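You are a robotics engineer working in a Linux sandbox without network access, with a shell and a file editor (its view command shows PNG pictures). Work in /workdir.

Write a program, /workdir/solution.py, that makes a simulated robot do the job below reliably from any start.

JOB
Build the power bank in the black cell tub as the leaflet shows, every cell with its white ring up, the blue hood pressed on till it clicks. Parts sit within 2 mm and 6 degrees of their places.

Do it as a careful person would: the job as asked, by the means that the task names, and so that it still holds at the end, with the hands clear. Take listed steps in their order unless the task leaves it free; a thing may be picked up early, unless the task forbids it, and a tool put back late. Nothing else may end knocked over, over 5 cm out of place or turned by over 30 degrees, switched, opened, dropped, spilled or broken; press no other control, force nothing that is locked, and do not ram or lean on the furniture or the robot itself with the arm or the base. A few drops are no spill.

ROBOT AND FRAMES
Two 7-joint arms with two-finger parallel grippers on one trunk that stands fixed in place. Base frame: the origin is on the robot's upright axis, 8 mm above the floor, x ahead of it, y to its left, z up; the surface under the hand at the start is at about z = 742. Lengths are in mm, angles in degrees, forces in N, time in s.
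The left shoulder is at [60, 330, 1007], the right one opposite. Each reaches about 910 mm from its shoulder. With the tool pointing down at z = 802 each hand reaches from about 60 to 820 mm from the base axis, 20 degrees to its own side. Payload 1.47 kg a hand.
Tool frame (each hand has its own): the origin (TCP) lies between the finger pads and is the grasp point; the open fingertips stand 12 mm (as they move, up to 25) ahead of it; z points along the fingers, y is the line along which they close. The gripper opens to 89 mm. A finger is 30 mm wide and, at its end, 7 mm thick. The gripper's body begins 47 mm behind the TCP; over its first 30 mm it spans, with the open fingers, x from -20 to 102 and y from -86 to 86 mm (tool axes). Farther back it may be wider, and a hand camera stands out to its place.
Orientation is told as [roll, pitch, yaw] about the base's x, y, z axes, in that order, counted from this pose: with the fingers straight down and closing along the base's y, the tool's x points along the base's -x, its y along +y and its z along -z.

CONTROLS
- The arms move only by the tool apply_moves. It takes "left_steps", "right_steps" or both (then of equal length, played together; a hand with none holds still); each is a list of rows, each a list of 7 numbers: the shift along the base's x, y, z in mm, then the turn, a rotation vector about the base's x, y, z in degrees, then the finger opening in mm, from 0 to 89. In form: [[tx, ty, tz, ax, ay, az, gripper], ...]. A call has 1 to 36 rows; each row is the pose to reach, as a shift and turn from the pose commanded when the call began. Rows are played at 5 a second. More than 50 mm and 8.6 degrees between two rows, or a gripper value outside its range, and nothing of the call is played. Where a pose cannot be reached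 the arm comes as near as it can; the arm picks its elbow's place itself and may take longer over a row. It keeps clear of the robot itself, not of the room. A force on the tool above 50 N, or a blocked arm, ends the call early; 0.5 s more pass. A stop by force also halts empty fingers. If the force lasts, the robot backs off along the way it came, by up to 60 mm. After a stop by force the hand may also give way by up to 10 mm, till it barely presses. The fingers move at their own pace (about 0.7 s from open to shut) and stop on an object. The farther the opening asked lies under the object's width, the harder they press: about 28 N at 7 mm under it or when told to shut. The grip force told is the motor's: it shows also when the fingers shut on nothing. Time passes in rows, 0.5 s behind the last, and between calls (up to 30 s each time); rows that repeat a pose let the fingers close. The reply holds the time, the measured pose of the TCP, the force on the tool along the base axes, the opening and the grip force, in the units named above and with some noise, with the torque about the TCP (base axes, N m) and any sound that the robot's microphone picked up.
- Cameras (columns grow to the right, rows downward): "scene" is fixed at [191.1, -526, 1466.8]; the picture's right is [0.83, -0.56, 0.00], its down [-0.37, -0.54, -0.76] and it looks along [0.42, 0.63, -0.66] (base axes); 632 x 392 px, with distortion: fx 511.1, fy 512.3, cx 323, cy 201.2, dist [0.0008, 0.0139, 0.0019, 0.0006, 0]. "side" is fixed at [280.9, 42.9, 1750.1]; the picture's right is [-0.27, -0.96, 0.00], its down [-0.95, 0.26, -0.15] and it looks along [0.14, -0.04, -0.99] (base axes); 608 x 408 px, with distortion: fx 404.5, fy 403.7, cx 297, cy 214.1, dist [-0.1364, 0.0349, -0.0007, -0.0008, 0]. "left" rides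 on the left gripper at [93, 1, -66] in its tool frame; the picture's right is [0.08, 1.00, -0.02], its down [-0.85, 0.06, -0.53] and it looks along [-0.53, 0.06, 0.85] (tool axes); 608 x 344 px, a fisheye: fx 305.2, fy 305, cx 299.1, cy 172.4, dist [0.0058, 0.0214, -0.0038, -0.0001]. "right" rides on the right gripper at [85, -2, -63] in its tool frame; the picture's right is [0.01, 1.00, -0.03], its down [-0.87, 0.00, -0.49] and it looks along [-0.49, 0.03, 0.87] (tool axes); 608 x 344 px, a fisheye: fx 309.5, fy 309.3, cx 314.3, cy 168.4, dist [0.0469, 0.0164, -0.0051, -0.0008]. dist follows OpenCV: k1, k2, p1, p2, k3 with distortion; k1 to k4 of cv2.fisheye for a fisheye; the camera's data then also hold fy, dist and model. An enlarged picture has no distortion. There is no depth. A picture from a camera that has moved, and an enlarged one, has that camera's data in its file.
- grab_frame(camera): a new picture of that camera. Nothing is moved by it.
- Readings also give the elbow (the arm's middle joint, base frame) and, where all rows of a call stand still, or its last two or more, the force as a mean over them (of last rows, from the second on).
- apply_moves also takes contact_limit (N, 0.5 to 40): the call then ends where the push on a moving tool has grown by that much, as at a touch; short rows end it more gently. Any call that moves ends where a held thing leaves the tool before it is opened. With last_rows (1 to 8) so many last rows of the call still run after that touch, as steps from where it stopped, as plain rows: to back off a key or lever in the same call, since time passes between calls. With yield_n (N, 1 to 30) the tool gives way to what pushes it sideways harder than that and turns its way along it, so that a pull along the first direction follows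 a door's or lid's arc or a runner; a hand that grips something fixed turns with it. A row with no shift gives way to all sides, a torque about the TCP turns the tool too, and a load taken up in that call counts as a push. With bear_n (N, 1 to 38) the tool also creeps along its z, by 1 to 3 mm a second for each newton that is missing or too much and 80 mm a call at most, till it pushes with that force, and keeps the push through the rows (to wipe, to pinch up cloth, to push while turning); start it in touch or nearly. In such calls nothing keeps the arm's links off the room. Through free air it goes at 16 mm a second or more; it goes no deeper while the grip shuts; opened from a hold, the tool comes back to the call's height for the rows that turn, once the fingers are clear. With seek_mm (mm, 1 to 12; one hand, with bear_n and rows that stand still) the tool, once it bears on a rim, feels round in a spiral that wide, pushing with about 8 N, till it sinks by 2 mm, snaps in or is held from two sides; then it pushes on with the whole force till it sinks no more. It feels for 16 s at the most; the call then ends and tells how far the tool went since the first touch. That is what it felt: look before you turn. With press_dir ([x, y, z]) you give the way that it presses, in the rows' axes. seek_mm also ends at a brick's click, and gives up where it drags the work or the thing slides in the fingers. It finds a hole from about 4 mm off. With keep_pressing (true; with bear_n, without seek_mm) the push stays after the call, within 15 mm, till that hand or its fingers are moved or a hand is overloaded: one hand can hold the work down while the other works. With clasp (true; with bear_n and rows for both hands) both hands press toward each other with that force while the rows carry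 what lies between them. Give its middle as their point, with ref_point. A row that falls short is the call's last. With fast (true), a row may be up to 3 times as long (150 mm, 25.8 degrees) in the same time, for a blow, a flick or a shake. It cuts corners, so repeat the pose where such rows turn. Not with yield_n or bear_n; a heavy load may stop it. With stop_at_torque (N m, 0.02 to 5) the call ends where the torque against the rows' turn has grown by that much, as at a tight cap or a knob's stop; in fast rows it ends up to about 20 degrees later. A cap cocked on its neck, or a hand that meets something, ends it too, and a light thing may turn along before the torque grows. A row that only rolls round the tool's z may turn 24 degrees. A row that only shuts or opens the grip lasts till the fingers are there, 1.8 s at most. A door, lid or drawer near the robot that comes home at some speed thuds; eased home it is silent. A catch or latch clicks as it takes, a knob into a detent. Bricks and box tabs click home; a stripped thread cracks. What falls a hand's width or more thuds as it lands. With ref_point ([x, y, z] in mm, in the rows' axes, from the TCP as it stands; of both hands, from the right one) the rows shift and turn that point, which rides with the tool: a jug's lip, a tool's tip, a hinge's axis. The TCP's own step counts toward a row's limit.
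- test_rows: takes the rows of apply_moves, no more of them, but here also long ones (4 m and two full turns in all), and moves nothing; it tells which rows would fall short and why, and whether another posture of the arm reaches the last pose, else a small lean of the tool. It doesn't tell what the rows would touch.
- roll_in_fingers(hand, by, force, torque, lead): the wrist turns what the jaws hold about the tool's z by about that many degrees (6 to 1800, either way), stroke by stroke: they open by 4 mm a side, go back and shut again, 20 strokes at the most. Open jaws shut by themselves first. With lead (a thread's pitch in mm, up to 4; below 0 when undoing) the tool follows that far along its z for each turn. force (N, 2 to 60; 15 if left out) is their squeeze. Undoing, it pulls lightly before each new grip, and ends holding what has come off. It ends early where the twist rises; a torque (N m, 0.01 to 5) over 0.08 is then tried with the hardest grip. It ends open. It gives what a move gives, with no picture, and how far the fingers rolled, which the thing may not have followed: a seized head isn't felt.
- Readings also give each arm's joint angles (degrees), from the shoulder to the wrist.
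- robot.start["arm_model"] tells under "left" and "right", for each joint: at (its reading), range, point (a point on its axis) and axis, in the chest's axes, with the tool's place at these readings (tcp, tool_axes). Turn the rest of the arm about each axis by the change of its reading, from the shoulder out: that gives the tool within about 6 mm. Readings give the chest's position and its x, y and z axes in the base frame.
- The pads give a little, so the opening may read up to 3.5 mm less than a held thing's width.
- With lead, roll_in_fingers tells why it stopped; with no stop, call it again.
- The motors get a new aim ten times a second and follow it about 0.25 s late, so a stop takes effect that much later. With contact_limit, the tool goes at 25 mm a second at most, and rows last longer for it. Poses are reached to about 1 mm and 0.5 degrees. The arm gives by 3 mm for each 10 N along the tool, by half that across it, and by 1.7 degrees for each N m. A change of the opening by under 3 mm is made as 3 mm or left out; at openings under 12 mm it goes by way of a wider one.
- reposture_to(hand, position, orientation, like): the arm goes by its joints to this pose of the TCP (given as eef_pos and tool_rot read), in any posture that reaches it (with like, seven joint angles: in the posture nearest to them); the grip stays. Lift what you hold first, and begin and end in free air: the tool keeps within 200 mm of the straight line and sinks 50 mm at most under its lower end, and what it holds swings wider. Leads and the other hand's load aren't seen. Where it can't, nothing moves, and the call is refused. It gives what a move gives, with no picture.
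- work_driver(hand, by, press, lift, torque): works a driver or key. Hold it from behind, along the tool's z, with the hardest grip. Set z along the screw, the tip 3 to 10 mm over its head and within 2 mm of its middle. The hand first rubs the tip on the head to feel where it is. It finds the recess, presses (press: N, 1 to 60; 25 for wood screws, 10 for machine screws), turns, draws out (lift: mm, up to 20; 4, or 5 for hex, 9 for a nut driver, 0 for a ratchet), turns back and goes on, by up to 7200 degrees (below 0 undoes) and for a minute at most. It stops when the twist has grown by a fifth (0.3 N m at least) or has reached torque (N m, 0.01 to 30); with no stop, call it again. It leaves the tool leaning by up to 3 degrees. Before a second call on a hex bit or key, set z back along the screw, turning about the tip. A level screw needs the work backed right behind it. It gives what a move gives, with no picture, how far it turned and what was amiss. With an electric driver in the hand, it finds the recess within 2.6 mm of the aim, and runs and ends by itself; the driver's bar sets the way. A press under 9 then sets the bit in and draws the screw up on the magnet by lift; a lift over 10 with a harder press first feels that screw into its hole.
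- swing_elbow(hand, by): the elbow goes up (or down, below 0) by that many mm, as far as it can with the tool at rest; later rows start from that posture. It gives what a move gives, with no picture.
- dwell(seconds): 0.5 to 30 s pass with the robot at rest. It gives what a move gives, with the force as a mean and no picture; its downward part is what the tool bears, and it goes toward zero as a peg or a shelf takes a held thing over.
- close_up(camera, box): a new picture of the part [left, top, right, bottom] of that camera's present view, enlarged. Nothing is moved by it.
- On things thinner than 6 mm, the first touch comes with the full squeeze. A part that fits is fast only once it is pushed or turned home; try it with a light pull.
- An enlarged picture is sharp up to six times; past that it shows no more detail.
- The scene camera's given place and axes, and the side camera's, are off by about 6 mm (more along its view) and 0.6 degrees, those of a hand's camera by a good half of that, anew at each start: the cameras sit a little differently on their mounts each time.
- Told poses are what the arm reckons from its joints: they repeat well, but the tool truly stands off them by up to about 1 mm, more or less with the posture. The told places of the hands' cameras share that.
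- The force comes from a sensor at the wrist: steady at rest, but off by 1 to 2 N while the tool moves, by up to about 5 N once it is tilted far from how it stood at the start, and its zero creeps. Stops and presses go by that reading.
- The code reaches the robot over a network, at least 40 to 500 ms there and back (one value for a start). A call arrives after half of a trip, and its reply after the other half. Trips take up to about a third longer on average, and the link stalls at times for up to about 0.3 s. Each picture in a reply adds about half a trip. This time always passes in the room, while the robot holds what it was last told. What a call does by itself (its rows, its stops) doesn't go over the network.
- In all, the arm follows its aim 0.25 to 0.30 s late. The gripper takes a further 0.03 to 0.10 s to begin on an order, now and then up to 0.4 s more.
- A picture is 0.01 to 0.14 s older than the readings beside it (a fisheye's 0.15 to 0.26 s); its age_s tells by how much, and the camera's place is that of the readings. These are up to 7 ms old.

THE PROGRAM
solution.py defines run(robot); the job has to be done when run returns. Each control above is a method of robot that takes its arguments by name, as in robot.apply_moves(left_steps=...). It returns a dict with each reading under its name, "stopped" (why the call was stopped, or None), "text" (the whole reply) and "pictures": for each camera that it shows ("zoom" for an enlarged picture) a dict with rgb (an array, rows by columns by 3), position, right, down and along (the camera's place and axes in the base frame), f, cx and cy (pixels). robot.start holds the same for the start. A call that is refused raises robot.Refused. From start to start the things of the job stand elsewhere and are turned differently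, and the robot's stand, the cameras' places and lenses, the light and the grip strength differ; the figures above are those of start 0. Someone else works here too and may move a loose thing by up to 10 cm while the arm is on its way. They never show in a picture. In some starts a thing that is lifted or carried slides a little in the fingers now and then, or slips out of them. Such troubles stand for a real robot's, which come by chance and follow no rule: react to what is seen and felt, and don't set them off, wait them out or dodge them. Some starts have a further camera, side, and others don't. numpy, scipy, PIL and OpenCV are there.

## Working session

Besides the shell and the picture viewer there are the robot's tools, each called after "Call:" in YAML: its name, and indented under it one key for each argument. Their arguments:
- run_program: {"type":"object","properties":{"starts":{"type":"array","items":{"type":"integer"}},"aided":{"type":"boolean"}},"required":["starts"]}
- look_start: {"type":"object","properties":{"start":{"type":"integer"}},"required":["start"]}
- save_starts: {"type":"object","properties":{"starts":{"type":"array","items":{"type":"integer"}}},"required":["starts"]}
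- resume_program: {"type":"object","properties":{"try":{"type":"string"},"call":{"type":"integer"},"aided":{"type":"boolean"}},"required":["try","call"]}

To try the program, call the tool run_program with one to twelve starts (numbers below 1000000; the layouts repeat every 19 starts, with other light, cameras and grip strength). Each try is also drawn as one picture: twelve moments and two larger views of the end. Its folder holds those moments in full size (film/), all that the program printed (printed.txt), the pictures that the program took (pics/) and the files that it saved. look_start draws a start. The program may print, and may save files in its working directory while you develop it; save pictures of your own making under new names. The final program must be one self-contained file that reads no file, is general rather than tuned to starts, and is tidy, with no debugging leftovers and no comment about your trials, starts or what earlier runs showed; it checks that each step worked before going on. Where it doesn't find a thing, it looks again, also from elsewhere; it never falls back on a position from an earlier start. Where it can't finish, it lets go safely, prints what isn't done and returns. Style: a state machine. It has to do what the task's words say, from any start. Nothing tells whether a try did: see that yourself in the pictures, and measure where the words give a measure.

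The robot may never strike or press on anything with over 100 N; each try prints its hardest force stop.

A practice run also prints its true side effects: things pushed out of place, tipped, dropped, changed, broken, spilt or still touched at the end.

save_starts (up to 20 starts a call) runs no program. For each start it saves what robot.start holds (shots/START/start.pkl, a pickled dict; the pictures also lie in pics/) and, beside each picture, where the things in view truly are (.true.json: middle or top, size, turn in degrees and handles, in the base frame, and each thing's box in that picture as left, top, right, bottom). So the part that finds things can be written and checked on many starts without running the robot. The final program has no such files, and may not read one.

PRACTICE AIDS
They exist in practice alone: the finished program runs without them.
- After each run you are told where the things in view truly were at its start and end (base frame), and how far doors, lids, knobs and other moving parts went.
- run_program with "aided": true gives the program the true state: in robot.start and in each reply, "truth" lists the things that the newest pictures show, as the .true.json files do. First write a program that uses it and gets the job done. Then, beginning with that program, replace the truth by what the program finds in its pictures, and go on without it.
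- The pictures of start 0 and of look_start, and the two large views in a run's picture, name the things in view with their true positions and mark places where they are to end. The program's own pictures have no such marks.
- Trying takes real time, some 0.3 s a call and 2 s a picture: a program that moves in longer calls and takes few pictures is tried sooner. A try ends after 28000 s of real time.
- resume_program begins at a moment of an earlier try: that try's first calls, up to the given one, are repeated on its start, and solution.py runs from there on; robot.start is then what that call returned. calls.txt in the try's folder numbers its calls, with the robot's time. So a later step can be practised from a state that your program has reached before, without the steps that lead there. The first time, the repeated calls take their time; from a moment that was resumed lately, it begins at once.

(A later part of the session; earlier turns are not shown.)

```bash
cd /workdir && ls && wc -l src/* && cat mk.sh && cat dbg.py && cat src/10* src/20*
```

```text
a.py
cal1.py
cal8.pkl
dbg.py
dims.py
dims2.py
dims3.py
ed.py
ev_survey.py
lg.sh
lg2.sh
mk.sh
mont.py
off.py
old
ortho.py
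pics
rs.py
runs
shots
solution.py
src
start0
summ.py
t_prop.py
t_q.py
t_survey.py
t_under.py
xlib.py
zs.py
  106 src/10_geometry.py
   94 src/20_shapes.py
  314 src/30_vision.py
  212 src/40_arm.py
  366 src/50_bench.py
  180 src/60_plan.py
  338 src/70_build.py
 1610 total
#!/bin/sh
cd /workdir; if [ "$1" = final ]; then cat src/*.py > solution.py; else cat src/*.py dbg.py $1 > solution.py; fi; python -c "import solution"


# ======== development hooks
import pickle, time, builtins, traceback
np.set_printoptions(suppress=True, linewidth=200, precision=2)
_L = []; _V = []; _B = []
def print(*a):
    _L.append(" ".join(str(x) for x in a)); open('log.txt', 'a').write(_L[-1] + "\n")
def _draw(v, sh, P, label):
    im = (255 * (np.clip(v.rgb[..., ::-1], 0, 255) / 255) ** .8).astype(np.uint8).copy()
    if P is not None:
        e = visible_edges(v, sh, P)
        if len(e.points):
            g, c = match_edges(v, e, 4)
            for p, gg, k in zip(e.pixels, g, c):
                cv2.circle(im, tuple(int(t) for t in np.rint(p * 16)), 22, (0, 255, 0) if k > .2 and abs(gg) < 2 else (0, 0, 255), -1, cv2.LINE_AA, 4)
    cv2.putText(im, label, (4, 22), 0, .7, (0, 255, 255), 2)
    return im
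def _keep(tag, v, sh, guess, f):
    n = len(_V); _V.append(0)
    cv2.imwrite('v%03d.jpg' % n, _draw(v, sh, f.pose, '%d %s %.2f %d' % (n, tag, f.score, f.seen)))
    pic = dict(v.picture); pic['rgb'] = cv2.imencode('.png', pic['rgb'])[1]
    pickle.dump((tag, pic, v.camera, getattr(v, 'tool', None), [(p.__dict__, w) for p, w in v.blinds], {**sh.__dict__, 'prisms': [p.__dict__ for p in sh.prisms]}, guess, f.pose), open('v%03d.pkl' % n, 'wb'))
    d = None if f.pose is None or guess is None else (f.pose[:3, 3] - guess[:3, 3], turn_vector(f.pose @ inverse(guess)))
    print('   v%d' % n, tag, '%.2f' % f.score, f.seen, *(d or ()))
import sys as _sys
_loc, _fit, _rec, _play = locate, fit_pose, Bench.sightings, Arm.play
def locate(view, shape, place, *a, **k):
    f = _loc(view, shape, place, *a, **k)
    who = _sys._getframe(1).f_code.co_name
    if who == 'measure' or who == 'gone' and f.score < .5: _keep('loc' if who == 'measure' else 'rev', view, shape, place, f)
    return f
def fit_pose(views, shape, guess, *a, **k):
    f = _fit(views, shape, guess, *a, **k); who = _sys._getframe(1).f_code.co_name
    if who in ('measure_hold', 'feel_height'): _keep(who[-4:], views[0], shape, guess, f)
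    return f
_two, _best = from_two_sides, best_fit
def from_two_sides(views, shape, places):
    f = _two(views, shape, places)
    if _sys._getframe(1).f_code.co_name == 'measure':
        print('   joint %.2f' % f.score, *(() if f.pose is None else (f.pose[:3, 3], 'axis', f.pose[:3, 2], 'yaw %.2f' % heading(f.pose[:3, 0]))))
    return f
def best_fit(fits):
    f = _best(fits); fr = _sys._getframe(1)
    if fr.f_code.co_name == 'examine':
        for v in fr.f_locals['views']: _keep('exa', v, fr.f_locals['thing'].shape, None, f)
        for g in sorted(fr.f_locals['fits'], key=lambda g: -g.score)[:8:2]:
            if g.pose is not None: print('    hyp %.2f' % g.score, g.seen, apply(g.pose, fr.f_locals['thing'].shape.middle).round(), g.pose[:3, 2])
    return f
def _rec2(self, thing, view, point, *a, **k):
    f = _rec(self, thing, view, point, *a, **k)
    if _sys._getframe(1).f_code.co_name == 'spot': _keep('rec ' + thing.kind + str(point[:2].round()), view, thing.shape, None, _best(f))
    return f
Bench.sightings = _rec2
def _play2(self, path, **o):
    b = _B[0]; h = self.heard
    try: return _play(self, path, **o)
    finally:
        if b.now in ('insert', 'press', 'grasp', 'set_down') or self.reading['stopped']:
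            if b.now in ('insert',): d = inverse(b.goal) @ self.tool @ b.hold; rel = (d[:3, 3], turn_vector(d))
            elif b.now == 'press': rel = (apply(inverse(b.goal), self.tool[:3, 3]) - Z * (tip_reach(0) + b.part.shape.height),)
            else: rel = (self.tool[:3, 3] - path[-1][:3, 3], turn_vector(self.tool @ inverse(path[-1])))
            extra = [l for l in self.reading['text'].splitlines() if not l.startswith(('left', 'right', 'time_s', 'chest'))]
            print('     mv', *rel, 'F', self.force, 'w', self.width, *o.values(), ' '.join(extra).replace('the force on the tool changed by as much as was asked','touch').replace('the commanded pose is now the measured one','')[:200])
Arm.play = _play2
_T = []
def _true(kind, near):
    c = [t for t in _T if t['name'].endswith(kind)]
    if not c: return ''
    t = min(c, key=lambda t: length(np.array(t['centre']) - near)); return 'true-est %s tilt %s' % ((np.array(t['centre']) - near).round(1), t.get('tilt'))
_mh = Builder.measure_hold
def _mh2(self):
    h = self.hold; _mh(self); m = self.part.shape.middle; d = apply(self.hold, m) - apply(h, m); a = turn_vector(self.hold @ inverse(h))
    P = self.arm.tool @ self.hold
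    print('  SLID' if length(d) > 2 or length(a) > 3 else '  hold', d.round(1), a.round(1), 'tilt %.0f' % angle_between(P[:3, 2], Z), _true(self.part.kind, apply(P, m)))
Builder.measure_hold = _mh2
_st = Builder.stray
def _st2(self, view):
    r = _st(self, view); print('  STRAY %.2f' % r); return r
Builder.stray = _st2
DROPS = {}
_go = Builder.go
def _go2(self, target):
    a = self.arm; n = STEPS.index(self.step)
    if a.holding and self.now == 'align' and n in DROPS:
        share, lean = DROPS.pop(n); rng = np.random.default_rng(int(self.bench.table * 100) + n)
        at = a.aim[:3, 3] + (target - a.aim)[:3, 3] * share; at[2] = max(target[2, 3] * (share > .9), self.bench.table + 135 + 50 * (self.part.shape.height > 50))
        R = a.aim[:3, :3]
        if lean:
            at[:2] = self.planner.stops(self.part)[0][:2, 3]
            R = min((turn(Z * y) @ DOWN @ turn(Y * lean) for y in range(0, 360, 20)), key=lambda R: a.strain(pose(at, R)) + rng.random())
        a.travel(self.clear_above(pose(at, R), 15), self.bench.table + (230 if lean else 150))
        a.holding, a.load = False, []; a.grip(a.width + 14); a.pause(1.5); print('DROPPED', self.part.kind, at.round(), lean); raise Slipped()
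    return _go(self, target)
Builder.go = _go2
def _wrap(name):
    f = getattr(Builder, name)
    def g(self):
        self.now = name; a = self.bench.working
        print('%s %s %s t=%.0f cpu=%.0f' % (name.upper(), self.step.kind if self.step else '', a.name if a else '', a.reading['time_s'] if a else 0, time.process_time()))
        r = f(self)
        if name == 'survey':
            print('  scale %.4f table %.1f' % (self.bench.scale, self.bench.table), [(x.name, (inverse(x.told_mount) @ x.mount)[:3, 3]) for x in self.bench.ready])
        if name == 'check' and self.part.pose is not None:
            off = inverse(self.goal) @ self.part.pose; print('RESULT', self.part.kind, self.part.middle - apply(self.goal, self.part.shape.middle), turn_vector(off).round(1))
        if name == 'examine' and self.part.pose is not None: print('  EXAMINED', self.part.middle, 'axis', self.part.pose[:3, 2], _true(self.part.kind, self.part.middle))
        if name == 'plan' and r in (State.APPROACH, State.ALIGN, State.SET_DOWN):
            m = self.move; g0, g1 = m.start @ m.grip.tool, m.end @ m.grip.tool
            print('  ', m.grip.arm.name, 'w%.0f' % m.grip.width, 'final', m.final, *[x for g_ in (g0, g1) for x in (g_[:3, 3].round(), 'lean', lean_and_yaw(g_)[0][:2].round(), 'yaw %.0f' % lean_and_yaw(g_)[1], 'strain %.1f' % m.grip.arm.strain(g_))])
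        return r
    setattr(Builder, name, g)
for _s in State:
    if _s is not State.DONE: _wrap(_s.name.lower())
def run(robot):
    cu = robot.close_up
    class R:
        def __getattr__(s, n): return getattr(robot, n)
        def close_up(s, **k):
            r = cu(**k); _T[:] = r.get('truth') or []; return r
    b = Builder(R()); b.now = ''; _B.append(b)
    if 'setup' in globals(): setup(b, np.random.default_rng(int(abs(sum(robot.start['left_eef_pos'])) * 10) + int(robot.start['pictures']['scene']['rgb'].sum())))
    try: b.run()
    except Exception: print(traceback.format_exc())
    builtins.print("\n".join([l for l in _L[:-1] if l.startswith('Setback')][-8:] + _L[-1:])[-700:])
"""Builds the power bank: six cells, contact frame, board, gauge, button and hood go onto the cell tub.

Lengths are in mm and angles in degrees. A pose is a 4 x 4 matrix in the base frame. Each part's own
frame has its origin in the middle of its foot and z up, as the part stands in the finished bank.
"""
import contextlib
import copy
import enum
import functools
import itertools
from collections import namedtuple

import cv2
import numpy as np
from scipy import ndimage
from scipy.optimize import least_squares
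from scipy.spatial.transform import Rotation

X, Y, Z = np.eye(3)
HANDS = ("left", "right")
DOWN = np.diag([-1.0, 1.0, -1.0])


# ---------------------------------------------------------------- geometry

def turn(vector):
    return Rotation.from_rotvec(np.asarray(vector, float), degrees=True).as_matrix()


def turn_vector(matrix):
    return Rotation.from_matrix(matrix[:3, :3]).as_rotvec(degrees=True)


def pose(position=(0, 0, 0), axes=np.eye(3)):
    result = np.eye(4)
    result[:3, :3], result[:3, 3] = axes, position
    return result


def inverse(p):
    return pose(-p[:3, :3].T @ p[:3, 3], p[:3, :3].T)


def apply(p, points):
    return np.asarray(points, float) @ p[:3, :3].T + p[:3, 3]


def shifted(p, by):
    return pose(p[:3, 3] + by, p[:3, :3])


def unit(v):
    return v / np.maximum(np.linalg.norm(v, axis=-1, keepdims=True), 1e-9)


def length(v):
    return float(np.linalg.norm(v))


def angle_between(a, b):
    return float(np.degrees(np.arccos(np.clip(unit(a) @ unit(b), -1, 1))))


def heading(v):
    return float(np.degrees(np.arctan2(v[1], v[0])))


def swing(a, b):
    """The rotation vector of the shortest turn from direction a to direction b."""
    return unit(np.cross(a, b)) * angle_between(a, b)


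def spaced(points, gap, count):
    """The first few of the points that keep that gap from each other."""
    chosen = []
    for point in points:
        if len(chosen) < count and all(length(point - other) > gap for other in chosen):
            chosen.append(point)
    return chosen


def rounded_rectangle(half_x, half_y, radius):
    steps = 9 if radius > 2 else 3
    corners = []
    for quarter, (sx, sy) in enumerate([(1, 1), (-1, 1), (-1, -1), (1, -1)]):
        a = (quarter + np.linspace(0.002, 0.998, steps)) * np.pi / 2
        middle = [sx * (half_x - radius), sy * (half_y - radius)]
        corners.append(middle + radius * np.c_[np.cos(a), np.sin(a)])
    return np.concatenate(corners)


def box(low, high, place=np.eye(4)):
    """A box as five rows: its three axes, its middle and its half sizes."""
    low, high = np.minimum(low, high), np.maximum(low, high)
    return np.vstack([place[:3, :3].T, apply(place, (low + high) / 2), (high - low) / 2])


def box_gaps(first, second):
    """For each box of the first list: a lower bound on its distance to the boxes of the second."""
    a, b = np.broadcast_arrays(np.array(first)[:, None], np.array(second)[None])
    crossed = np.cross(a[:, :, :3, None], b[:, :, None, :3]).reshape(*a.shape[:2], 9, 3)
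    axes = np.concatenate([a[:, :, :3], b[:, :, :3], unit(crossed + 1e-7)], axis=2)
    gaps = np.abs(axes @ (a[:, :, 3] - b[:, :, 3])[..., None])
    for c in (a, b):
        gaps -= np.abs(axes @ c[:, :, :3].swapaxes(2, 3)) @ c[:, :, 4, :, None]
    return gaps[..., 0].max(2).min(1)


# ---------------------------------------------------------------- the parts' shapes

# A body is an upright prism whose outline shows against its background by its hue. A mark is a flat
# figure that is told from its surroundings by its hue. Both are rounded rectangles seen from above.
Body = namedtuple("Body", "hue x y half_x half_y radius foot top bevel")
Mark = namedtuple("Mark", "hue x y half_x half_y radius z facing", defaults=(1,))

CELL_LENGTH, RACK_PITCH, RACK_FLOOR, FRAME_PLATE = 65.0, 48.1, 6.0, 7.3
POCKETS = [(x, y) for y in (10.2, -10.2) for x in (-20.4, 0.0, 20.4)]
PORTS = [(-17.0, 10.0), (2.0, 10.0)]
GAUGE_SEAT, BUTTON_SEAT = (-10.0, -8.5), (16.0, -7.0)


def fence(hue, x, y, half_x, half_y, foot, top, wall=1.3):
    return [Body(hue, x + s * (half_x - wall / 2), y, wall / 2, half_y, 0.2, foot, top, 0.25) for s in (-1, 1)] \
        + [Body(hue, x, y + s * (half_y - wall / 2), half_x, wall / 2, 0.2, foot, top, 0.25) for s in (-1, 1)]


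DRAWINGS = {
    "tub": [Body("dark", 0, 0, 34.5, 24.3, 3.0, 0, 8.8, 0.4), Body("dark", 0, 0, 32.6, 22.4, 1.1, 1.0, 30.0, 0.4)]
    + [Mark("dark", x, y, 9.45, 9.45, 4.1, 29.8) for x, y in POCKETS]
    + [Mark("bright", x, y, 4.55, 4.55, 4.55, 3.2) for x, y in POCKETS],
    "cell": [Body("green", 0, 0, 9.2, 9.2, 9.2, 0, 64.7, 0.6), Mark("white", 0, 0, 7.0, 7.0, 7.0, 64.9)],
    "ring": [Body(None, 0, 0, 9.2, 9.2, 9.2, -3, 0, 0.6), Mark("white", 0, 0, 7.0, 7.0, 7.0, -0.1)],
    "frame": [Body("bright", 0, 0, 32.45, 22.25, 1.8, 0, 7.0, 0.4), Mark("dark", 0, 0, 28.3, 18.3, 0.2, 9.1),
              Mark("dark", 0, 0, 30.55, 20.35, 1.5, 0.1, -1)] + fence("bright", 0, 0, 29.6, 19.6, 7.0, 9.2),
    "board": [Body(None, 0, 0, 28.0, 18.0, 1.3, 0, 1.6, 0.1), Mark("green", 0, 0, 27.9, 17.9, 1.3, 1.6),
              Mark("olive", 0, 0, 28.0, 18.0, 1.3, 0.3, -1), Body(None, 20.0, 10.5, 4.3, 4.3, 1.0, 1.6, 5.6, 0.3)]
    + [Body("bright", x, y, 6.6, 2.9, 0.5, 1.6, 11.6, 0.2) for x, y in PORTS]
    + [Mark("blue", x, y + 1.06, 5.35, 1.03, 0.1, 11.6) for x, y in PORTS]
    + fence("black", *GAUGE_SEAT, 12.55, 7.05, 1.6, 4.3) + fence("black", *BUTTON_SEAT, 7.05, 7.05, 1.6, 4.3),
    "gauge": [Body("bright", 0, 0, 11.0, 5.5, 0.5, 0, 7.5, 0.2), Mark("dark", 0, 0, 10.43, 4.94, 0.1, 7.5)]
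    + [Mark("bright", 4.78 * x, 0, 1.52, 3.0, 0.5, 7.5) for x in (-1.5, -0.5, 0.5, 1.5)],
    "button": [Body("orange", 0, 0, 5.5, 5.5, 5.5, 0, 7.9, 0.6), Body("orange", 0, 0, 3.7, 3.7, 3.7, 7.0, 12.6, 0.7)],
    "hood": [Body("blue", 0, 0, 34.5, 24.3, 2.9, 0, 74.6, 0.45), Mark("dark", 0, 0, 33.0, 22.9, 1.5, 0, -1)]
    + [Mark("hole", x, y, 7.85, 4.1, 0.5, 74.1) for x, y in PORTS]
    + [Mark("hole", *GAUGE_SEAT, 9.6, 3.9, 0.5, 74.1), Mark("hole", *BUTTON_SEAT, 4.95, 4.95, 4.95, 74.1)],
}


def moved_drawing(drawing, x, y, z):
    heights = {Body: ("foot", "top"), Mark: ("z",)}
    return [item._replace(x=item.x + x, y=item.y + y, **{name: getattr(item, name) + z for name in heights[type(item)]})
            for item in drawing]


class Prism:
    """A body at a given scale: its corners, and the planes that bound it."""

    def __init__(self, body, scale=1.0):
        self.hue = body.hue
        x, y, half_x, half_y, radius, foot, top, bevel = np.array(body[1:], float) * scale
        wide = rounded_rectangle(half_x, half_y, radius) + [x, y]
        narrow = (wide - [x, y]) * [1 - bevel / half_x, 1 - bevel / half_y] + [x, y]
        layers = [(narrow, foot), (wide, foot + bevel), (wide, top - bevel), (narrow, top)]
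        self.corners = np.concatenate([np.c_[ring, np.full(len(ring), z)] for ring, z in layers])
        a = np.linspace(0, 2 * np.pi, 16 if radius > 2 else 4, endpoint=False)
        self.normals = np.r_[np.c_[np.cos(a), np.sin(a), 0 * a], [Z, -Z]]
        self.offsets = (self.corners @ self.normals.T).max(0)

    def pierce(self, eye, points, grow=0.0):
        """Where the rays from the eye enter the prism (1 is at the point); infinite for those that miss."""
        slope = (points - eye) @ self.normals.T
        slope[np.abs(slope) < 1e-9] = 1e-9
        at = (self.offsets + grow - self.normals @ eye) / slope
        enter = np.where(slope < 0, at, 0).max(1)
        leave = np.where(slope > 0, at, np.inf).min(1)
        return np.where(enter < leave, enter, np.inf)


class Shape:
    def __init__(self, drawing, scale):
        self.prisms = [Prism(item, scale) for item in drawing if isinstance(item, Body)]
        self.marks = []
        for mark in (item for item in drawing if isinstance(item, Mark)):
            ring = rounded_rectangle(mark.half_x, mark.half_y, mark.radius) + [mark.x, mark.y]
            self.marks.append((mark.hue, np.c_[ring, np.full(len(ring), mark.z)] * scale, mark.facing))
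        self.corners = np.concatenate([prism.corners for prism in self.prisms])
        low, high = self.corners.min(0), self.corners.max(0)
        self.middle, self.half, self.height = (low + high) / 2, (high - low) / 2, high[2]
        self.size = 2 * length(self.half)

    def boxes(self, place):
        return [box(prism.corners.min(0), prism.corners.max(0), place) for prism in self.prisms]

    def blinds(self, place):
        return [(prism, place) for prism in self.prisms]

    def resting(self, x, y, level, axes):
        """The pose with these axes, the middle over x, y and the lowest point on the level."""
        middle = axes @ self.middle
        return pose([x - middle[0], y - middle[1], level - (self.corners @ axes[2]).min()], axes)
```

```bash
cd /workdir && cat src/30* src/40*
```

```text
# ---------------------------------------------------------------- pictures and model fitting

def hue_value(hue, rgb):
    """How much a colour is of the given hue; a clear edge makes a step of about 1."""
    r, g, b = rgb[..., 0], rgb[..., 1], rgb[..., 2]
    total = r + g + b + 24
    if hue in ("bright", "dark"):
        return np.log(total) * (4.0 if hue == "bright" else -5.0)
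    if hue in ("green", "white"):
        return (g - r) / total * (12.0 if hue == "green" else -10.0)
    if hue == "black":
        return -3.0 * np.log(g + 8)
    if hue == "hole":
        return -3.0 * np.log(np.maximum(b - r, 0) + 12)
    if hue == "olive":
        return (g - np.maximum(r, b)) / total * 14.0
    return (b - r if hue == "blue" else r - g) / total * 8.0


class View:
    """A picture with its camera's pose. Blinds are (prism, pose) pairs that may hide what is looked for."""

    def __init__(self, picture, camera, blinds=()):
        self.picture, self.camera, self.blinds = picture, camera, list(blinds)
        self.rgb = picture["rgb"].astype(np.float32)
        self.f = picture["f"]
        self.focal = np.array([self.f, picture.get("fy", self.f)])
        self.centre = np.array([picture["cx"], picture["cy"]])
        self.fisheye = np.array(picture["dist"], float) if picture.get("model") == "fisheye" else None
        self.extent = np.array(self.rgb.shape[1::-1])

    @property
    def eye(self):
        return self.camera[:3, 3]

    def behind(self, blinds):
        twin = copy.copy(self)
        twin.blinds = self.blinds + blinds
        return twin

    def project(self, points):
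        q = (np.asarray(points, float) - self.eye) @ self.camera[:3, :3]
        if self.fisheye is None:
            return q[..., :2] / np.maximum(q[..., 2:], 1e-3) * self.focal + self.centre
        off = np.maximum(np.linalg.norm(q[..., :2], axis=-1, keepdims=True), 1e-9)
        a = np.minimum(np.arctan2(off, q[..., 2:]), 1.4)
        bent = a * (1 + sum(k * a ** (2 * i + 2) for i, k in enumerate(self.fisheye)))
        return q[..., :2] / off * bent * self.focal + self.centre

    def rays(self, pixels):
        flat = (np.asarray(pixels, float).reshape(-1, 2) - self.centre) / self.focal
        if self.fisheye is not None:
            flat = cv2.fisheye.undistortPoints(flat[:, None], np.eye(3), self.fisheye)[:, 0]
        return unit(np.c_[flat, np.ones(len(flat))]) @ self.camera[:3, :3].T

    def on_level(self, pixels, z):
        rays = self.rays(pixels)
        return self.eye + rays * ((z - self.eye[2]) / np.minimum(rays[:, 2:], -1e-3))

    def shows(self, pixels, border=3):
        return ((pixels >= border) & (pixels < self.extent - 1 - border)).all(-1)

    def pixels_per_mm(self, point):
        reach = point - self.eye
        return self.f / (reach @ self.camera[:3, 2] if self.fisheye is None else length(reach))

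    def sample(self, pixels, image=None):
        pixels = pixels.astype(np.float32)
        return cv2.remap(self.rgb if image is None else image, pixels[..., 0], pixels[..., 1],
                         cv2.INTER_LINEAR, borderMode=cv2.BORDER_REPLICATE)


Edges = namedtuple("Edges", "points pixels normals hues hidden")


def walk(view, loop, spacing):
    """Evenly spaced points of a closed convex line, with its outward normals in the picture."""
    loop = np.r_[loop, loop[:1]]
    flat = view.project(loop)
    steps = np.diff(flat, axis=0)
    run = np.r_[0, np.cumsum(np.linalg.norm(steps, axis=1) + 1e-9)]
    count = int(np.clip(run[-1] / spacing, 8, 240))
    at = (np.arange(count) + 0.5) * run[-1] / count
    side = np.searchsorted(run, at) - 1
    share = ((at - run[side]) / (run[side + 1] - run[side]))[:, None]
    normals = unit(steps[side] @ [[0, 1], [-1, 0]])
    normals *= np.sign(((flat[side] - flat.mean(0)) * normals).sum())
    return loop[side] * (1 - share) + loop[side + 1] * share, normals


def visible_edges(view, shape, place, count=60):
    """Points on the outlines and marks of a shape that the view should show."""
    spacing = max(2.5, shape.size * view.pixels_per_mm(place[:3, 3]) / count)
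    back = inverse(place)
    eye = apply(back, view.eye)
    figures = []
    for index, prism in enumerate(shape.prisms):
        if prism.hue:
            corners = apply(place, prism.corners)
            hull = cv2.convexHull(view.project(corners).astype(np.float32), returnPoints=False)[:, 0]
            figures.append((*walk(view, corners[hull], spacing), prism.hue, index))
    for index, (hue, loop, facing) in enumerate(shape.marks, len(shape.prisms)):
        if unit(eye - loop[0])[2] * facing > 0.2:
            figures.append((*walk(view, apply(place, loop), spacing), hue, index))
    points, normals = (np.concatenate([figure[i] for figure in figures]) for i in (0, 1))
    hues, owner = (np.concatenate([[figure[i]] * len(figure[0]) for figure in figures]) for i in (2, 3))
    pixels, local = view.project(points), apply(back, points)
    near = 1 - 1.2 / np.linalg.norm(points - view.eye, axis=1)
    seen = np.ones(len(points), bool)
    for index, prism in enumerate(shape.prisms):
        enter = prism.pierce(eye, local)
        inside = (local @ prism.normals.T < prism.offsets + 0.2).all(1) & (owner >= len(shape.prisms))
        merges = (hues == prism.hue) & (owner < len(shape.prisms)) & np.isfinite(enter)
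        seen &= (owner == index) | ~((enter < near) & ~inside | merges)
        sunk = inside & (local[:, 2] < prism.offsets[-2] - 5) & (eye[2] > local[:, 2])
        if sunk.any():
            mouth = eye + (local[sunk] - eye) * np.minimum(enter[sunk], 1)[:, None]
            middles = np.array([shape.marks[i - len(shape.prisms)][1].mean(0) for i in owner[sunk]])
            seen[sunk] &= np.abs(mouth - middles)[:, :2].max(1) < 8
    facing = seen.sum()
    seen &= view.shows(pixels)
    for prism, where in view.blinds:
        back = inverse(where)
        seen &= prism.pierce(apply(back, view.eye), apply(back, points), 0.5) > 1
    return Edges(points[seen], pixels[seen], normals[seen], hues[seen], facing - seen.sum())


def match_edges(view, edges, reach):
    """For each model edge point: how many pixels outward the picture has that edge, and how clear it is."""
    step = max(0.5, reach / 20)
    along = np.arange(-np.ceil(reach / step) - 6, np.ceil(reach / step) + 7) * step
    lines = edges.pixels[:, None] + edges.normals[:, None] * along[:, None]
    aside = edges.normals[:, None] @ [[0, 1], [-1, 0]]
    profile = np.mean([view.sample(lines + aside * k) for k in (-2, -1, 0, 1, 2)], 0)
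    slope = np.linalg.norm(ndimage.gaussian_filter1d(profile, 1.6, axis=1, order=1), axis=2)
    profile = ndimage.uniform_filter1d(profile, 3, axis=1)
    value = np.zeros(slope.shape)
    for hue in set(edges.hues):
        value[edges.hues == hue] = hue_value(hue, profile[edges.hues == hue])
    contrast = value[:, :-10] - value[:, 10:]
    before, here, after, along = slope[:, 4:-6], slope[:, 5:-5], slope[:, 6:-4], along[5:-5]
    peak = here >= ndimage.maximum_filter1d(slope, 7, axis=1)[:, 5:-5]
    merit = np.where(peak, np.tanh(contrast), 0) * np.exp(-0.5 * (along / reach) ** 2)
    best = np.arange(len(merit)), merit.argmax(1)
    fine = 0.5 * (after[best] - before[best]) / np.maximum(2 * here[best] - before[best] - after[best], 1e-6)
    clear = np.clip((contrast[best] - 0.25) / 0.5, 0, 1) * peak[best]
    return along[best[1]] + np.clip(fine, -1, 1) * step, clear


Fit = namedtuple("Fit", "pose score seen hidden")
NO_FIT = Fit(None, 0.0, 0, 1)


def fit_pose(views, shape, guess, spread, reaches=(2.0, 1.0, 0.5), axes=np.eye(3), start=None):
    """Moves a shape till its edges lie on those of the pictures.

    spread tells how far the guess may be off: three shifts and three turns, in the given axes.
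    The shape's size and the glare round its edges are fitted along with the pose.
    The score is the share of the expected edges that were found.
    """
    place = (guess if start is None else start).copy()
    prior = np.r_[1 / np.asarray(spread, float), 2.0, 2.0, 1.2]
    bloom, fit = np.zeros(3), NO_FIT
    for reach in (*reaches, reaches[-1]):
        middle = apply(place, shape.middle)
        rows, gaps, weights, units, hidden = [], [], [], [], 0
        for view in views:
            edges = visible_edges(view, shape, place)
            hidden += edges.hidden
            if len(edges.points) < 8:
                continue
            per_mm = view.pixels_per_mm(middle)
            gap, clear = match_edges(view, edges, max(2.5, reach * per_mm))
            moved = np.stack([view.project(edges.points + 0.1 * axis) - edges.pixels for axis in (X, Y, Z)], 1)
            shift = 10 * (moved * edges.normals[:, None]).sum(2)
            lighter = np.isin(edges.hues, ("bright", "white")) * 1.0 - np.isin(edges.hues, ("dark", "black"))
            coloured = np.isin(edges.hues, ("green", "blue", "orange"))
            lever = edges.points - middle
            rows.append(np.c_[shift @ axes, np.radians(np.cross(lever, shift)) @ axes, lighter, coloured,
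                              (lever * shift).sum(1) / 100])
            gaps.append(gap)
            weights.append(clear)
            units.append(np.full(len(gap), max(per_mm, 4.0)))
        if not rows:
            return NO_FIT
        rows, gaps, weights, units = map(np.concatenate, (rows, gaps, weights, units))
        gaps = gaps - rows[:, 6:] @ bloom
        state = np.r_[(middle - apply(guess, shape.middle)) @ axes, turn_vector(place @ inverse(guess)) @ axes, bloom]
        change, trust = np.zeros(9), 40 * len(views) / len(gaps) / (0.25 + (0.04 * units) ** 2)
        for tolerance in np.geomspace(reach, max(reach / 5, 0.12), 6):
            w = trust * weights / (1 + ((gaps - rows @ change) / (tolerance * units)) ** 2) ** 2
            change = np.linalg.solve(rows.T @ (rows * w[:, None]) + np.diag(prior ** 2),
                                     rows.T @ (gaps * w) - state * prior ** 2)
        spin = turn(axes @ change[3:6])
        place = pose(middle + axes @ change[:3] + spin @ (place[:3, 3] - middle), spin @ place[:3, :3])
        bloom += change[6:]
        found = (weights > 0.2) & (np.abs(gaps - rows @ change) < 0.35 * units)
        fit = Fit(place, float(found.mean()), len(gaps), hidden / (hidden + len(gaps)))
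    return fit


def search(view, shape, guesses, radius, keep=3):
    """Slides each guess over the picture, up to radius away on its level; gives the best few poses."""
    grain = float(np.clip(shape.size / 45, 0.6, 1.6))
    per_mm = view.pixels_per_mm(guesses[0][:3, 3])
    shrink = min(1.0, 1.5 / (grain * per_mm))
    small = cv2.resize(view.rgb, None, fx=shrink, fy=shrink, interpolation=cv2.INTER_AREA)
    span = int(np.ceil(radius * per_mm * shrink))
    windows, results = {}, []
    for guess in guesses:
        edges = visible_edges(view, shape, guess, 24)
        if len(edges.points) < 12:
            continue
        total = 0
        for hue in set(edges.hues):
            if hue not in windows:
                value = np.pad(hue_value(hue, cv2.GaussianBlur(small, (0, 0), 0.6)), span + 4, mode="edge")
                windows[hue] = np.lib.stride_tricks.sliding_window_view(value, (2 * span + 1,) * 2)
            at, out = (edges.pixels[edges.hues == hue] + 0.5) * shrink + 3.5, edges.normals[edges.hues == hue]
            inner, outer = np.rint(at - 1.3 * out).astype(int), np.rint(at + 1.1 * out).astype(int)
            step = windows[hue][inner[:, 1], inner[:, 0]] - windows[hue][outer[:, 1], outer[:, 0]]
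            total = total + np.clip(step, -0.5, 1).sum(0)
        row, column = np.unravel_index(total.argmax(), total.shape)
        middle = apply(guess, shape.middle)
        pixel = view.project(middle) + np.array([column - span, row - span]) / shrink
        results.append((total.max() / (len(edges.points) + 10), shifted(guess, view.on_level(pixel, middle[2])[0] - middle)))
    return [place for _, place in sorted(results, key=lambda result: -result[0])[:keep]]


class Plan:
    """A picture redrawn as a map of one level of the work area."""
    LOW, HIGH, GRAIN = np.array([160.0, -480.0]), np.array([960.0, 420.0]), 1.2

    def __init__(self, view, level, hidden=(), walls=()):
        reach = view.on_level(np.mgrid[0:1:3j, 0:1:3j].reshape(2, -1).T * view.extent, level)[:, :2]
        low, high = np.clip(reach.min(0), self.LOW, self.HIGH - 20), np.clip(reach.max(0), self.LOW + 20, self.HIGH)
        x, y = np.meshgrid(*(np.arange(a, b, self.GRAIN) for a, b in zip(low, high)), indexing="ij")
        self.points = np.dstack([x, y, np.full(x.shape, level)])
        pixels = view.project(self.points)
        mask = np.ones(view.rgb.shape[:2], np.uint8)
        for corners in [*hidden, *(apply(where, prism.corners) for prism, where in view.blinds)]:
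            cv2.fillConvexPoly(mask, cv2.convexHull(np.rint(view.project(corners)).astype(np.int32)), 0)
        self.rgb = view.sample(pixels)
        self.open = view.shows(pixels) & (view.sample(pixels, cv2.erode(mask, np.ones((5, 5)))) > 0)
        for wall in walls:
            self.open &= (self.points - wall[3]) @ wall[0] < -wall[4, 0] - 3

    def patches(self, hue, size):
        """The places where a patch of that hue and size stands out, each with how much it does."""
        rgb = cv2.GaussianBlur(self.rgb, (0, 0), 0.8)
        if hue == "striped":
            value = 8 * np.sqrt(np.abs(cv2.cornerMinEigenVal(np.log(self.rgb[..., 2] + 20), 9)))
        elif hue == "bright":
            value = np.log(rgb[..., 1:].min(2) + 8)
        elif hue == "dark":
            value = -np.log(cv2.erode(rgb, np.ones((5, 5))).max(2) + 8)
        elif hue == "green":
            value = np.clip(hue_value(hue, rgb), 1.0, 2.2) * np.clip(1 + 3 * hue_value(hue, rgb[..., ::-1]), 0, 1)
            value = np.maximum(value, 1.0)
        else:
            value = np.maximum(hue_value(hue, rgb), -0.3 if hue == "olive" else 1.3)
        cells = size / self.GRAIN
        window = np.ones((int(min(cells, 60) * 1.2) + 5,) * 2, np.uint8)
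        peaks = cv2.morphologyEx(value, cv2.MORPH_TOPHAT, window) * self.open
        peaks = cv2.GaussianBlur(peaks, (0, 0), cells / 4, borderType=cv2.BORDER_CONSTANT)
        rows, columns = np.nonzero((peaks >= ndimage.maximum_filter(peaks, int(cells))) & (peaks > 0.03))
        return zip(self.points[rows, columns], peaks[rows, columns])

    def leaflet_foot(self):
        """The two ends of the nearest long, straight edge that has white paper behind it, or None."""
        low, high = self.rgb.min(2), self.rgb.max(2)
        paper = (low > 0.55 * np.percentile(low[self.open], 98)) & (low > 0.68 * high) & self.open
        paper = cv2.morphologyEx(paper.astype(np.uint8), cv2.MORPH_CLOSE, np.ones((5, 5)))
        labels, _ = ndimage.label(paper)
        paper = (np.bincount(labels.ravel())[labels] * self.GRAIN ** 2 > 7000) & (labels > 0)
        first = paper.argmax(0)
        edge = self.points[first, np.arange(len(first)), :2][first * self.GRAIN > 300]
        best = edge[:0]
        for a in np.radians(np.arange(-35, 36)):
            depth = edge @ [np.cos(a), np.sin(a)]
            on_line = np.abs(depth[:, None] - depth) < 4
            if len(edge) and on_line.sum(1).max() > len(best):
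                best = edge[on_line[on_line.sum(1).argmax()]]
        return (best[0], best[-1]) if len(best) * self.GRAIN > 150 else None


def clearest_patches(plans, hue, size, near, count):
    """Where the plans show the clearest patches of that hue and size; those near the given point count more."""
    patches = [patch for plan in plans for patch in plan.patches(hue, size)]
    patches.sort(key=lambda patch: -patch[1] / (1 + (length((patch[0] - near)[:2]) / 220) ** 2))
    return spaced([point for point, _ in patches], size / 2.5, count)


def white_rings(view, middle, half=130, grain=0.6):
    """The white rings with a green rim on the level of that middle, the clearest first."""
    x, y = np.meshgrid(*[np.arange(-half, half, grain)] * 2)
    points = middle + np.dstack([x, y, 0 * x])
    rgb = cv2.GaussianBlur(view.sample(view.project(points)), (0, 0), 0.7)
    red, green = np.log(rgb[..., 0] + 8), hue_value("green", rgb)
    merit = np.zeros(red.shape)
    ways = [np.array([np.sin(a), np.cos(a)]) / grain for a in np.linspace(0, 2 * np.pi, 16, endpoint=False)]
    for radius in (5.6, 6.2, 6.8, 7.4, 8.0):
        total = 0
        for way in ways:
            inner, outer = (np.rint(way * (radius + off)).astype(int) for off in (-1.2, 1.0))
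            step = np.minimum(3 * (np.roll(red, inner, (0, 1)) - np.roll(red, outer, (0, 1))),
                              2 * (np.roll(green, outer, (0, 1)) - np.roll(green, inner, (0, 1))))
            total = total + np.clip(step, -1, 1) / len(ways)
        merit = np.maximum(merit, total)
    smooth = cv2.GaussianBlur(merit, (0, 0), 1.0)
    peaks = (smooth >= ndimage.maximum_filter(smooth, int(20 / grain))) & (merit > 0.75)
    return points[peaks][np.argsort(-smooth[peaks])]


# ---------------------------------------------------------------- the arms

OPEN = 89.0


class Blocked(Exception):
    """A move can't be made, or was cut short."""


class Slipped(Exception):
    """The held part has left the fingers."""


class Stuck(Exception):
    """The job can't be carried on."""


def tip_reach(opening):
    """How far the fingertips stand ahead of the TCP; they swing on links."""
    return np.sqrt(55.0 ** 2 - ((opening - 17.9) / 2) ** 2) - 29.9


def finger_spans(opening):
    """Both fingers' thin ends and thick roots, each as two opposite corners in the tool frame."""
    tip, half = tip_reach(opening), opening / 2
    return [([-15, side * half, tip - back], [15, side * (half + thick), tip - front])
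            for thick, front, back in ((7, 0, 18), (15, 18, 45)) for side in (-1, 1)]


def lean_and_yaw(p):
    lean = swing(-Z, p[:3, 2])
    return lean, heading(-(turn(-lean) @ p[:3, 0]))


def between(start, end, stride, rounds=0):
    """Poses from start to end: the tool's lean and yaw change evenly, the yaw by the short way plus rounds."""
    (lean0, yaw0), (lean1, yaw1) = lean_and_yaw(start), lean_and_yaw(end)
    spin = (yaw1 - yaw0 + 180) % 360 - 180 + 360 * rounds
    way = end[:3, 3] - start[:3, 3]
    count = int(max(1, np.ceil(length(way) / stride), np.ceil((abs(spin) + length(lean1 - lean0)) / 7.5)))
    return [pose(start[:3, 3] + way * k, turn(lean0 + (lean1 - lean0) * k) @ turn(Z * (yaw0 + spin * k)) @ DOWN)
            for k in np.arange(1, count + 1) / count]


class Arm:
    def __init__(self, robot, name):
        self.robot, self.name, self.side = robot, name, 1 if name == "left" else -1
        self.reading = robot.start
        self.shoulder = np.array(robot.start["chest position"]) + robot.start["arm_model"][name]["point"][0]
        self.aim, self.calm = self.tool, 1  # the commanded pose, averaged from the readings since the last stop
        self.opening, self.holding, self.load = OPEN, False, []
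        self.lens = robot.start["pictures"].get(name) or robot.grab_frame(camera=name)["pictures"][name]
        self.told_mount = inverse(self.tool) @ self.told_camera(self.lens)
        self.mount = self.told_mount
        self.heard, self.span = "", 625.0

    @property
    def tool(self):
        axes = Rotation.from_euler("xyz", self.reading[self.name + "_tool_rot"], degrees=True).as_matrix()
        return pose(self.reading[self.name + "_eef_pos"], axes @ DOWN)

    @property
    def width(self):
        return self.reading[self.name + "_grip_width"]

    @property
    def force(self):
        return np.array(self.reading[self.name + "_contact_force"])

    def posture(self, p):
        """With the elbow up: the wrist's distance from the shoulder, its bend, and the tool's roll from its stop."""
        z = p[:3, 2]
        forearm = unit((p[:3, 3] - self.shoulder) * [1, 1, 0])
        for _ in range(4):
            back = -unit(forearm - (forearm @ z) * z)
            wrist = p[:3, 3] - 247 * z + 76 * back - self.shoulder
            stretch = length(wrist)
            corner = np.arccos(np.clip((stretch ** 2 + 351 ** 2 - 298 ** 2) / (2 * 351 * stretch), -1, 1))
            slope = np.arcsin(wrist[2] / stretch) - corner - np.radians(12.75)
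            forearm = unit(wrist * [1, 1, 0]) * np.cos(slope) + Z * np.sin(slope)
        roll = np.degrees(np.arctan2(np.cross(back, p[:3, 0]) @ z, back @ p[:3, 0])) % 360
        return stretch, angle_between(forearm, z), roll

    def strain(self, p):
        """0 for an easy pose, rising toward the arm's limits, infinite beyond them."""
        stretch, bend, roll = self.posture(p)
        margins = np.array([(self.span - stretch) / 60, (stretch - 170) / 90, (bend - 18) / 20, (145 - bend) / 25,
                            (min(roll, 360 - roll) - 14) / 30])
        return np.inf if margins.min() < 0 else float((np.maximum(1 - margins, 0) ** 2).sum())

    def facing(self, position, roll):
        """The upright tool pose at that place, rolled that far from the stop at which the camera faces the shoulder."""
        yaw = heading(np.asarray(position) - self.shoulder) + self.side * roll
        return pose(position, turn(Z * yaw) @ DOWN)

    def boxes(self, p, opening):
        """The hand as boxes: the fingers' ends first, then their roots, links, body, wrist and camera."""
        camera, links = self.told_mount[:3, 3], opening / 2 + 42
        spans = finger_spans(opening) + [
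            ([-18, 12 - links, -47], [18, links - 12, tip_reach(opening) - 45]), ([-22, -links, -95], [22, links, -47]),
            ([-40, -55, -160], [40, 55, -77]), ([-50, -50, -300], [50, 50, -150]),
            (camera - [22, 22, 30], camera + [22, 22, 20]), ([30, -10, -150], [camera[0] + 5, 10, -80])]
        return [box(low, high, p) for low, high in spans]

    def rows(self, path):
        return [[*map(float, p[:3, 3] - self.aim[:3, 3]), *map(float, turn_vector(p @ inverse(self.aim))),
                 float(self.opening)] for p in path]

    def play(self, path, **options):
        """Runs through the poses; tells whether the arm was stopped on the way."""
        for first in range(0, len(path), 36):
            piece = path[first:first + 36]
            try:
                self.note(self.robot.apply_moves(**{self.name + "_steps": self.rows(piece)}, **options))
            except self.robot.Refused as refusal:
                raise Blocked(str(refusal)) from refusal
            stopped, tool, goal = self.reading["stopped"], self.tool, piece[-1]
            miss, twist = tool[:3, 3] - goal[:3, 3], turn_vector(tool @ inverse(goal))
            short = length(miss) > 4 or length(twist) > 2.5
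            self.calm = 1 if stopped or short else min(self.calm + 1, 10)
            self.aim = pose(goal[:3, 3] + miss / self.calm, turn(twist / self.calm) @ goal[:3, :3])
            if self.holding and self.width < self.holding:
                self.holding, self.load = False, []
                raise Slipped()
            if stopped or short:
                if options:
                    return True
                if not stopped and self.posture(tool)[0] > self.span - 40:
                    self.span = min(self.span, self.posture(tool)[0] - 8)
                raise Blocked(stopped or "the arm fell short")
        return False

    def note(self, reply):
        self.reading = reply
        self.heard += " ".join(line for line in reply["text"].lower().splitlines() if line.startswith("heard"))

    def pause(self, seconds=0.5):
        self.note(self.robot.dwell(seconds=seconds))

    def line(self, *targets, stride=35.0, settle=0, **options):
        path = [self.aim]
        for target in targets:
            path += between(path[-1], target, stride)
        return self.play(path[1:] + [path[-1]] * settle, **options)

    def back_off(self, by):
        """Rises from a push; the arm springs back meanwhile, so it gets less far than told."""
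        with contextlib.suppress(Blocked):
            self.line(shifted(self.aim, by * Z), stride=8, settle=2)

    def grip(self, opening):
        self.opening = float(np.clip(opening, 0, OPEN))
        self.play([self.aim] * 3)

    def reaches(self, path):
        rows = self.rows(path[::-max(3, len(path) // 30)][::-1])
        return "fall short" not in self.robot.test_rows(**{self.name + "_steps": rows})["text"]

    def travel(self, target, height, settle=3):
        """Goes up to the height, across and down to the target, turning the way that the last joint allows."""
        up, over = (shifted(p, Z * max(0, height - p[2, 3])) for p in (self.aim, target))
        rise, sink = between(self.aim, up, 30), between(over, target, 30)
        roll = 180 - self.side * self.reading[self.name + "_joint angles"][6]

        def roll_miss(path):
            rolls = np.unwrap([roll] + [self.posture(p)[2] for p in path[::-2][::-1]], period=360)
            return abs(rolls[-1] - 180)

        ways = sorted((between(up, over, 22 if self.holding else 40, rounds) for rounds in (0, 1, -1)), key=roll_miss)
        for way in ways[:2]:
            if self.reaches(rise + way + sink):
                self.play(rise + way + sink + [target] * settle)
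                return
        self.line(shifted(up, 50 * Z))
        angles = Rotation.from_matrix(target[:3, :3] @ DOWN).as_euler("xyz", degrees=True)
        try:
            self.note(self.robot.reposture_to(hand=self.name, position=(over[:3, 3] + 50 * Z).tolist(),
                                              orientation=angles.tolist()))
        except self.robot.Refused as refusal:
            raise Blocked(str(refusal)) from refusal
        self.aim = self.tool
        self.line(target, settle=settle)

    @staticmethod
    def told_camera(picture):
        axes = Rotation.from_matrix(np.array([picture["right"], picture["down"], picture["along"]]).T)
        return pose(picture["position"], axes.as_matrix())

    def view(self, picture):
        tool = self.told_camera(picture) @ inverse(self.told_mount)
        fingers = []
        links = [([-15, side * self.width / 2, -60], [15, side * (self.width / 2 + 35), tip_reach(self.width) - 42])
                 for side in (-1, 1)]
        for low, high in finger_spans(self.width) + links:
            (x, y, z), (half_x, half_y, half_z) = box(low, high)[3:]
            fingers.append((Prism(Body(None, x, y, half_x + 1, half_y, 0.1, z - half_z, z + half_z, 0.1)), tool))
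        view = View(picture, tool @ self.mount, fingers + [(prism, tool @ hold) for prism, hold in self.load])
        view.tool = tool
        return view

    def look(self):
        return self.view(self.robot.grab_frame(camera=self.name)["pictures"][self.name])

    def close_up(self, point, size):
        """An enlarged picture of what lies within that size round the point."""
        wide, point = View(self.lens, self.tool @ self.mount), np.asarray(point)
        half = float(np.clip(size / 2 * wide.pixels_per_mm(point), 36, wide.extent.min() / 2 - 1))
        middle = np.clip(wide.project(point), half, wide.extent - half)
        frame = [int(v) for v in (*(middle - half), *(middle + half))]
        return self.view(self.robot.close_up(camera=self.name, box=frame)["pictures"]["zoom"])
```

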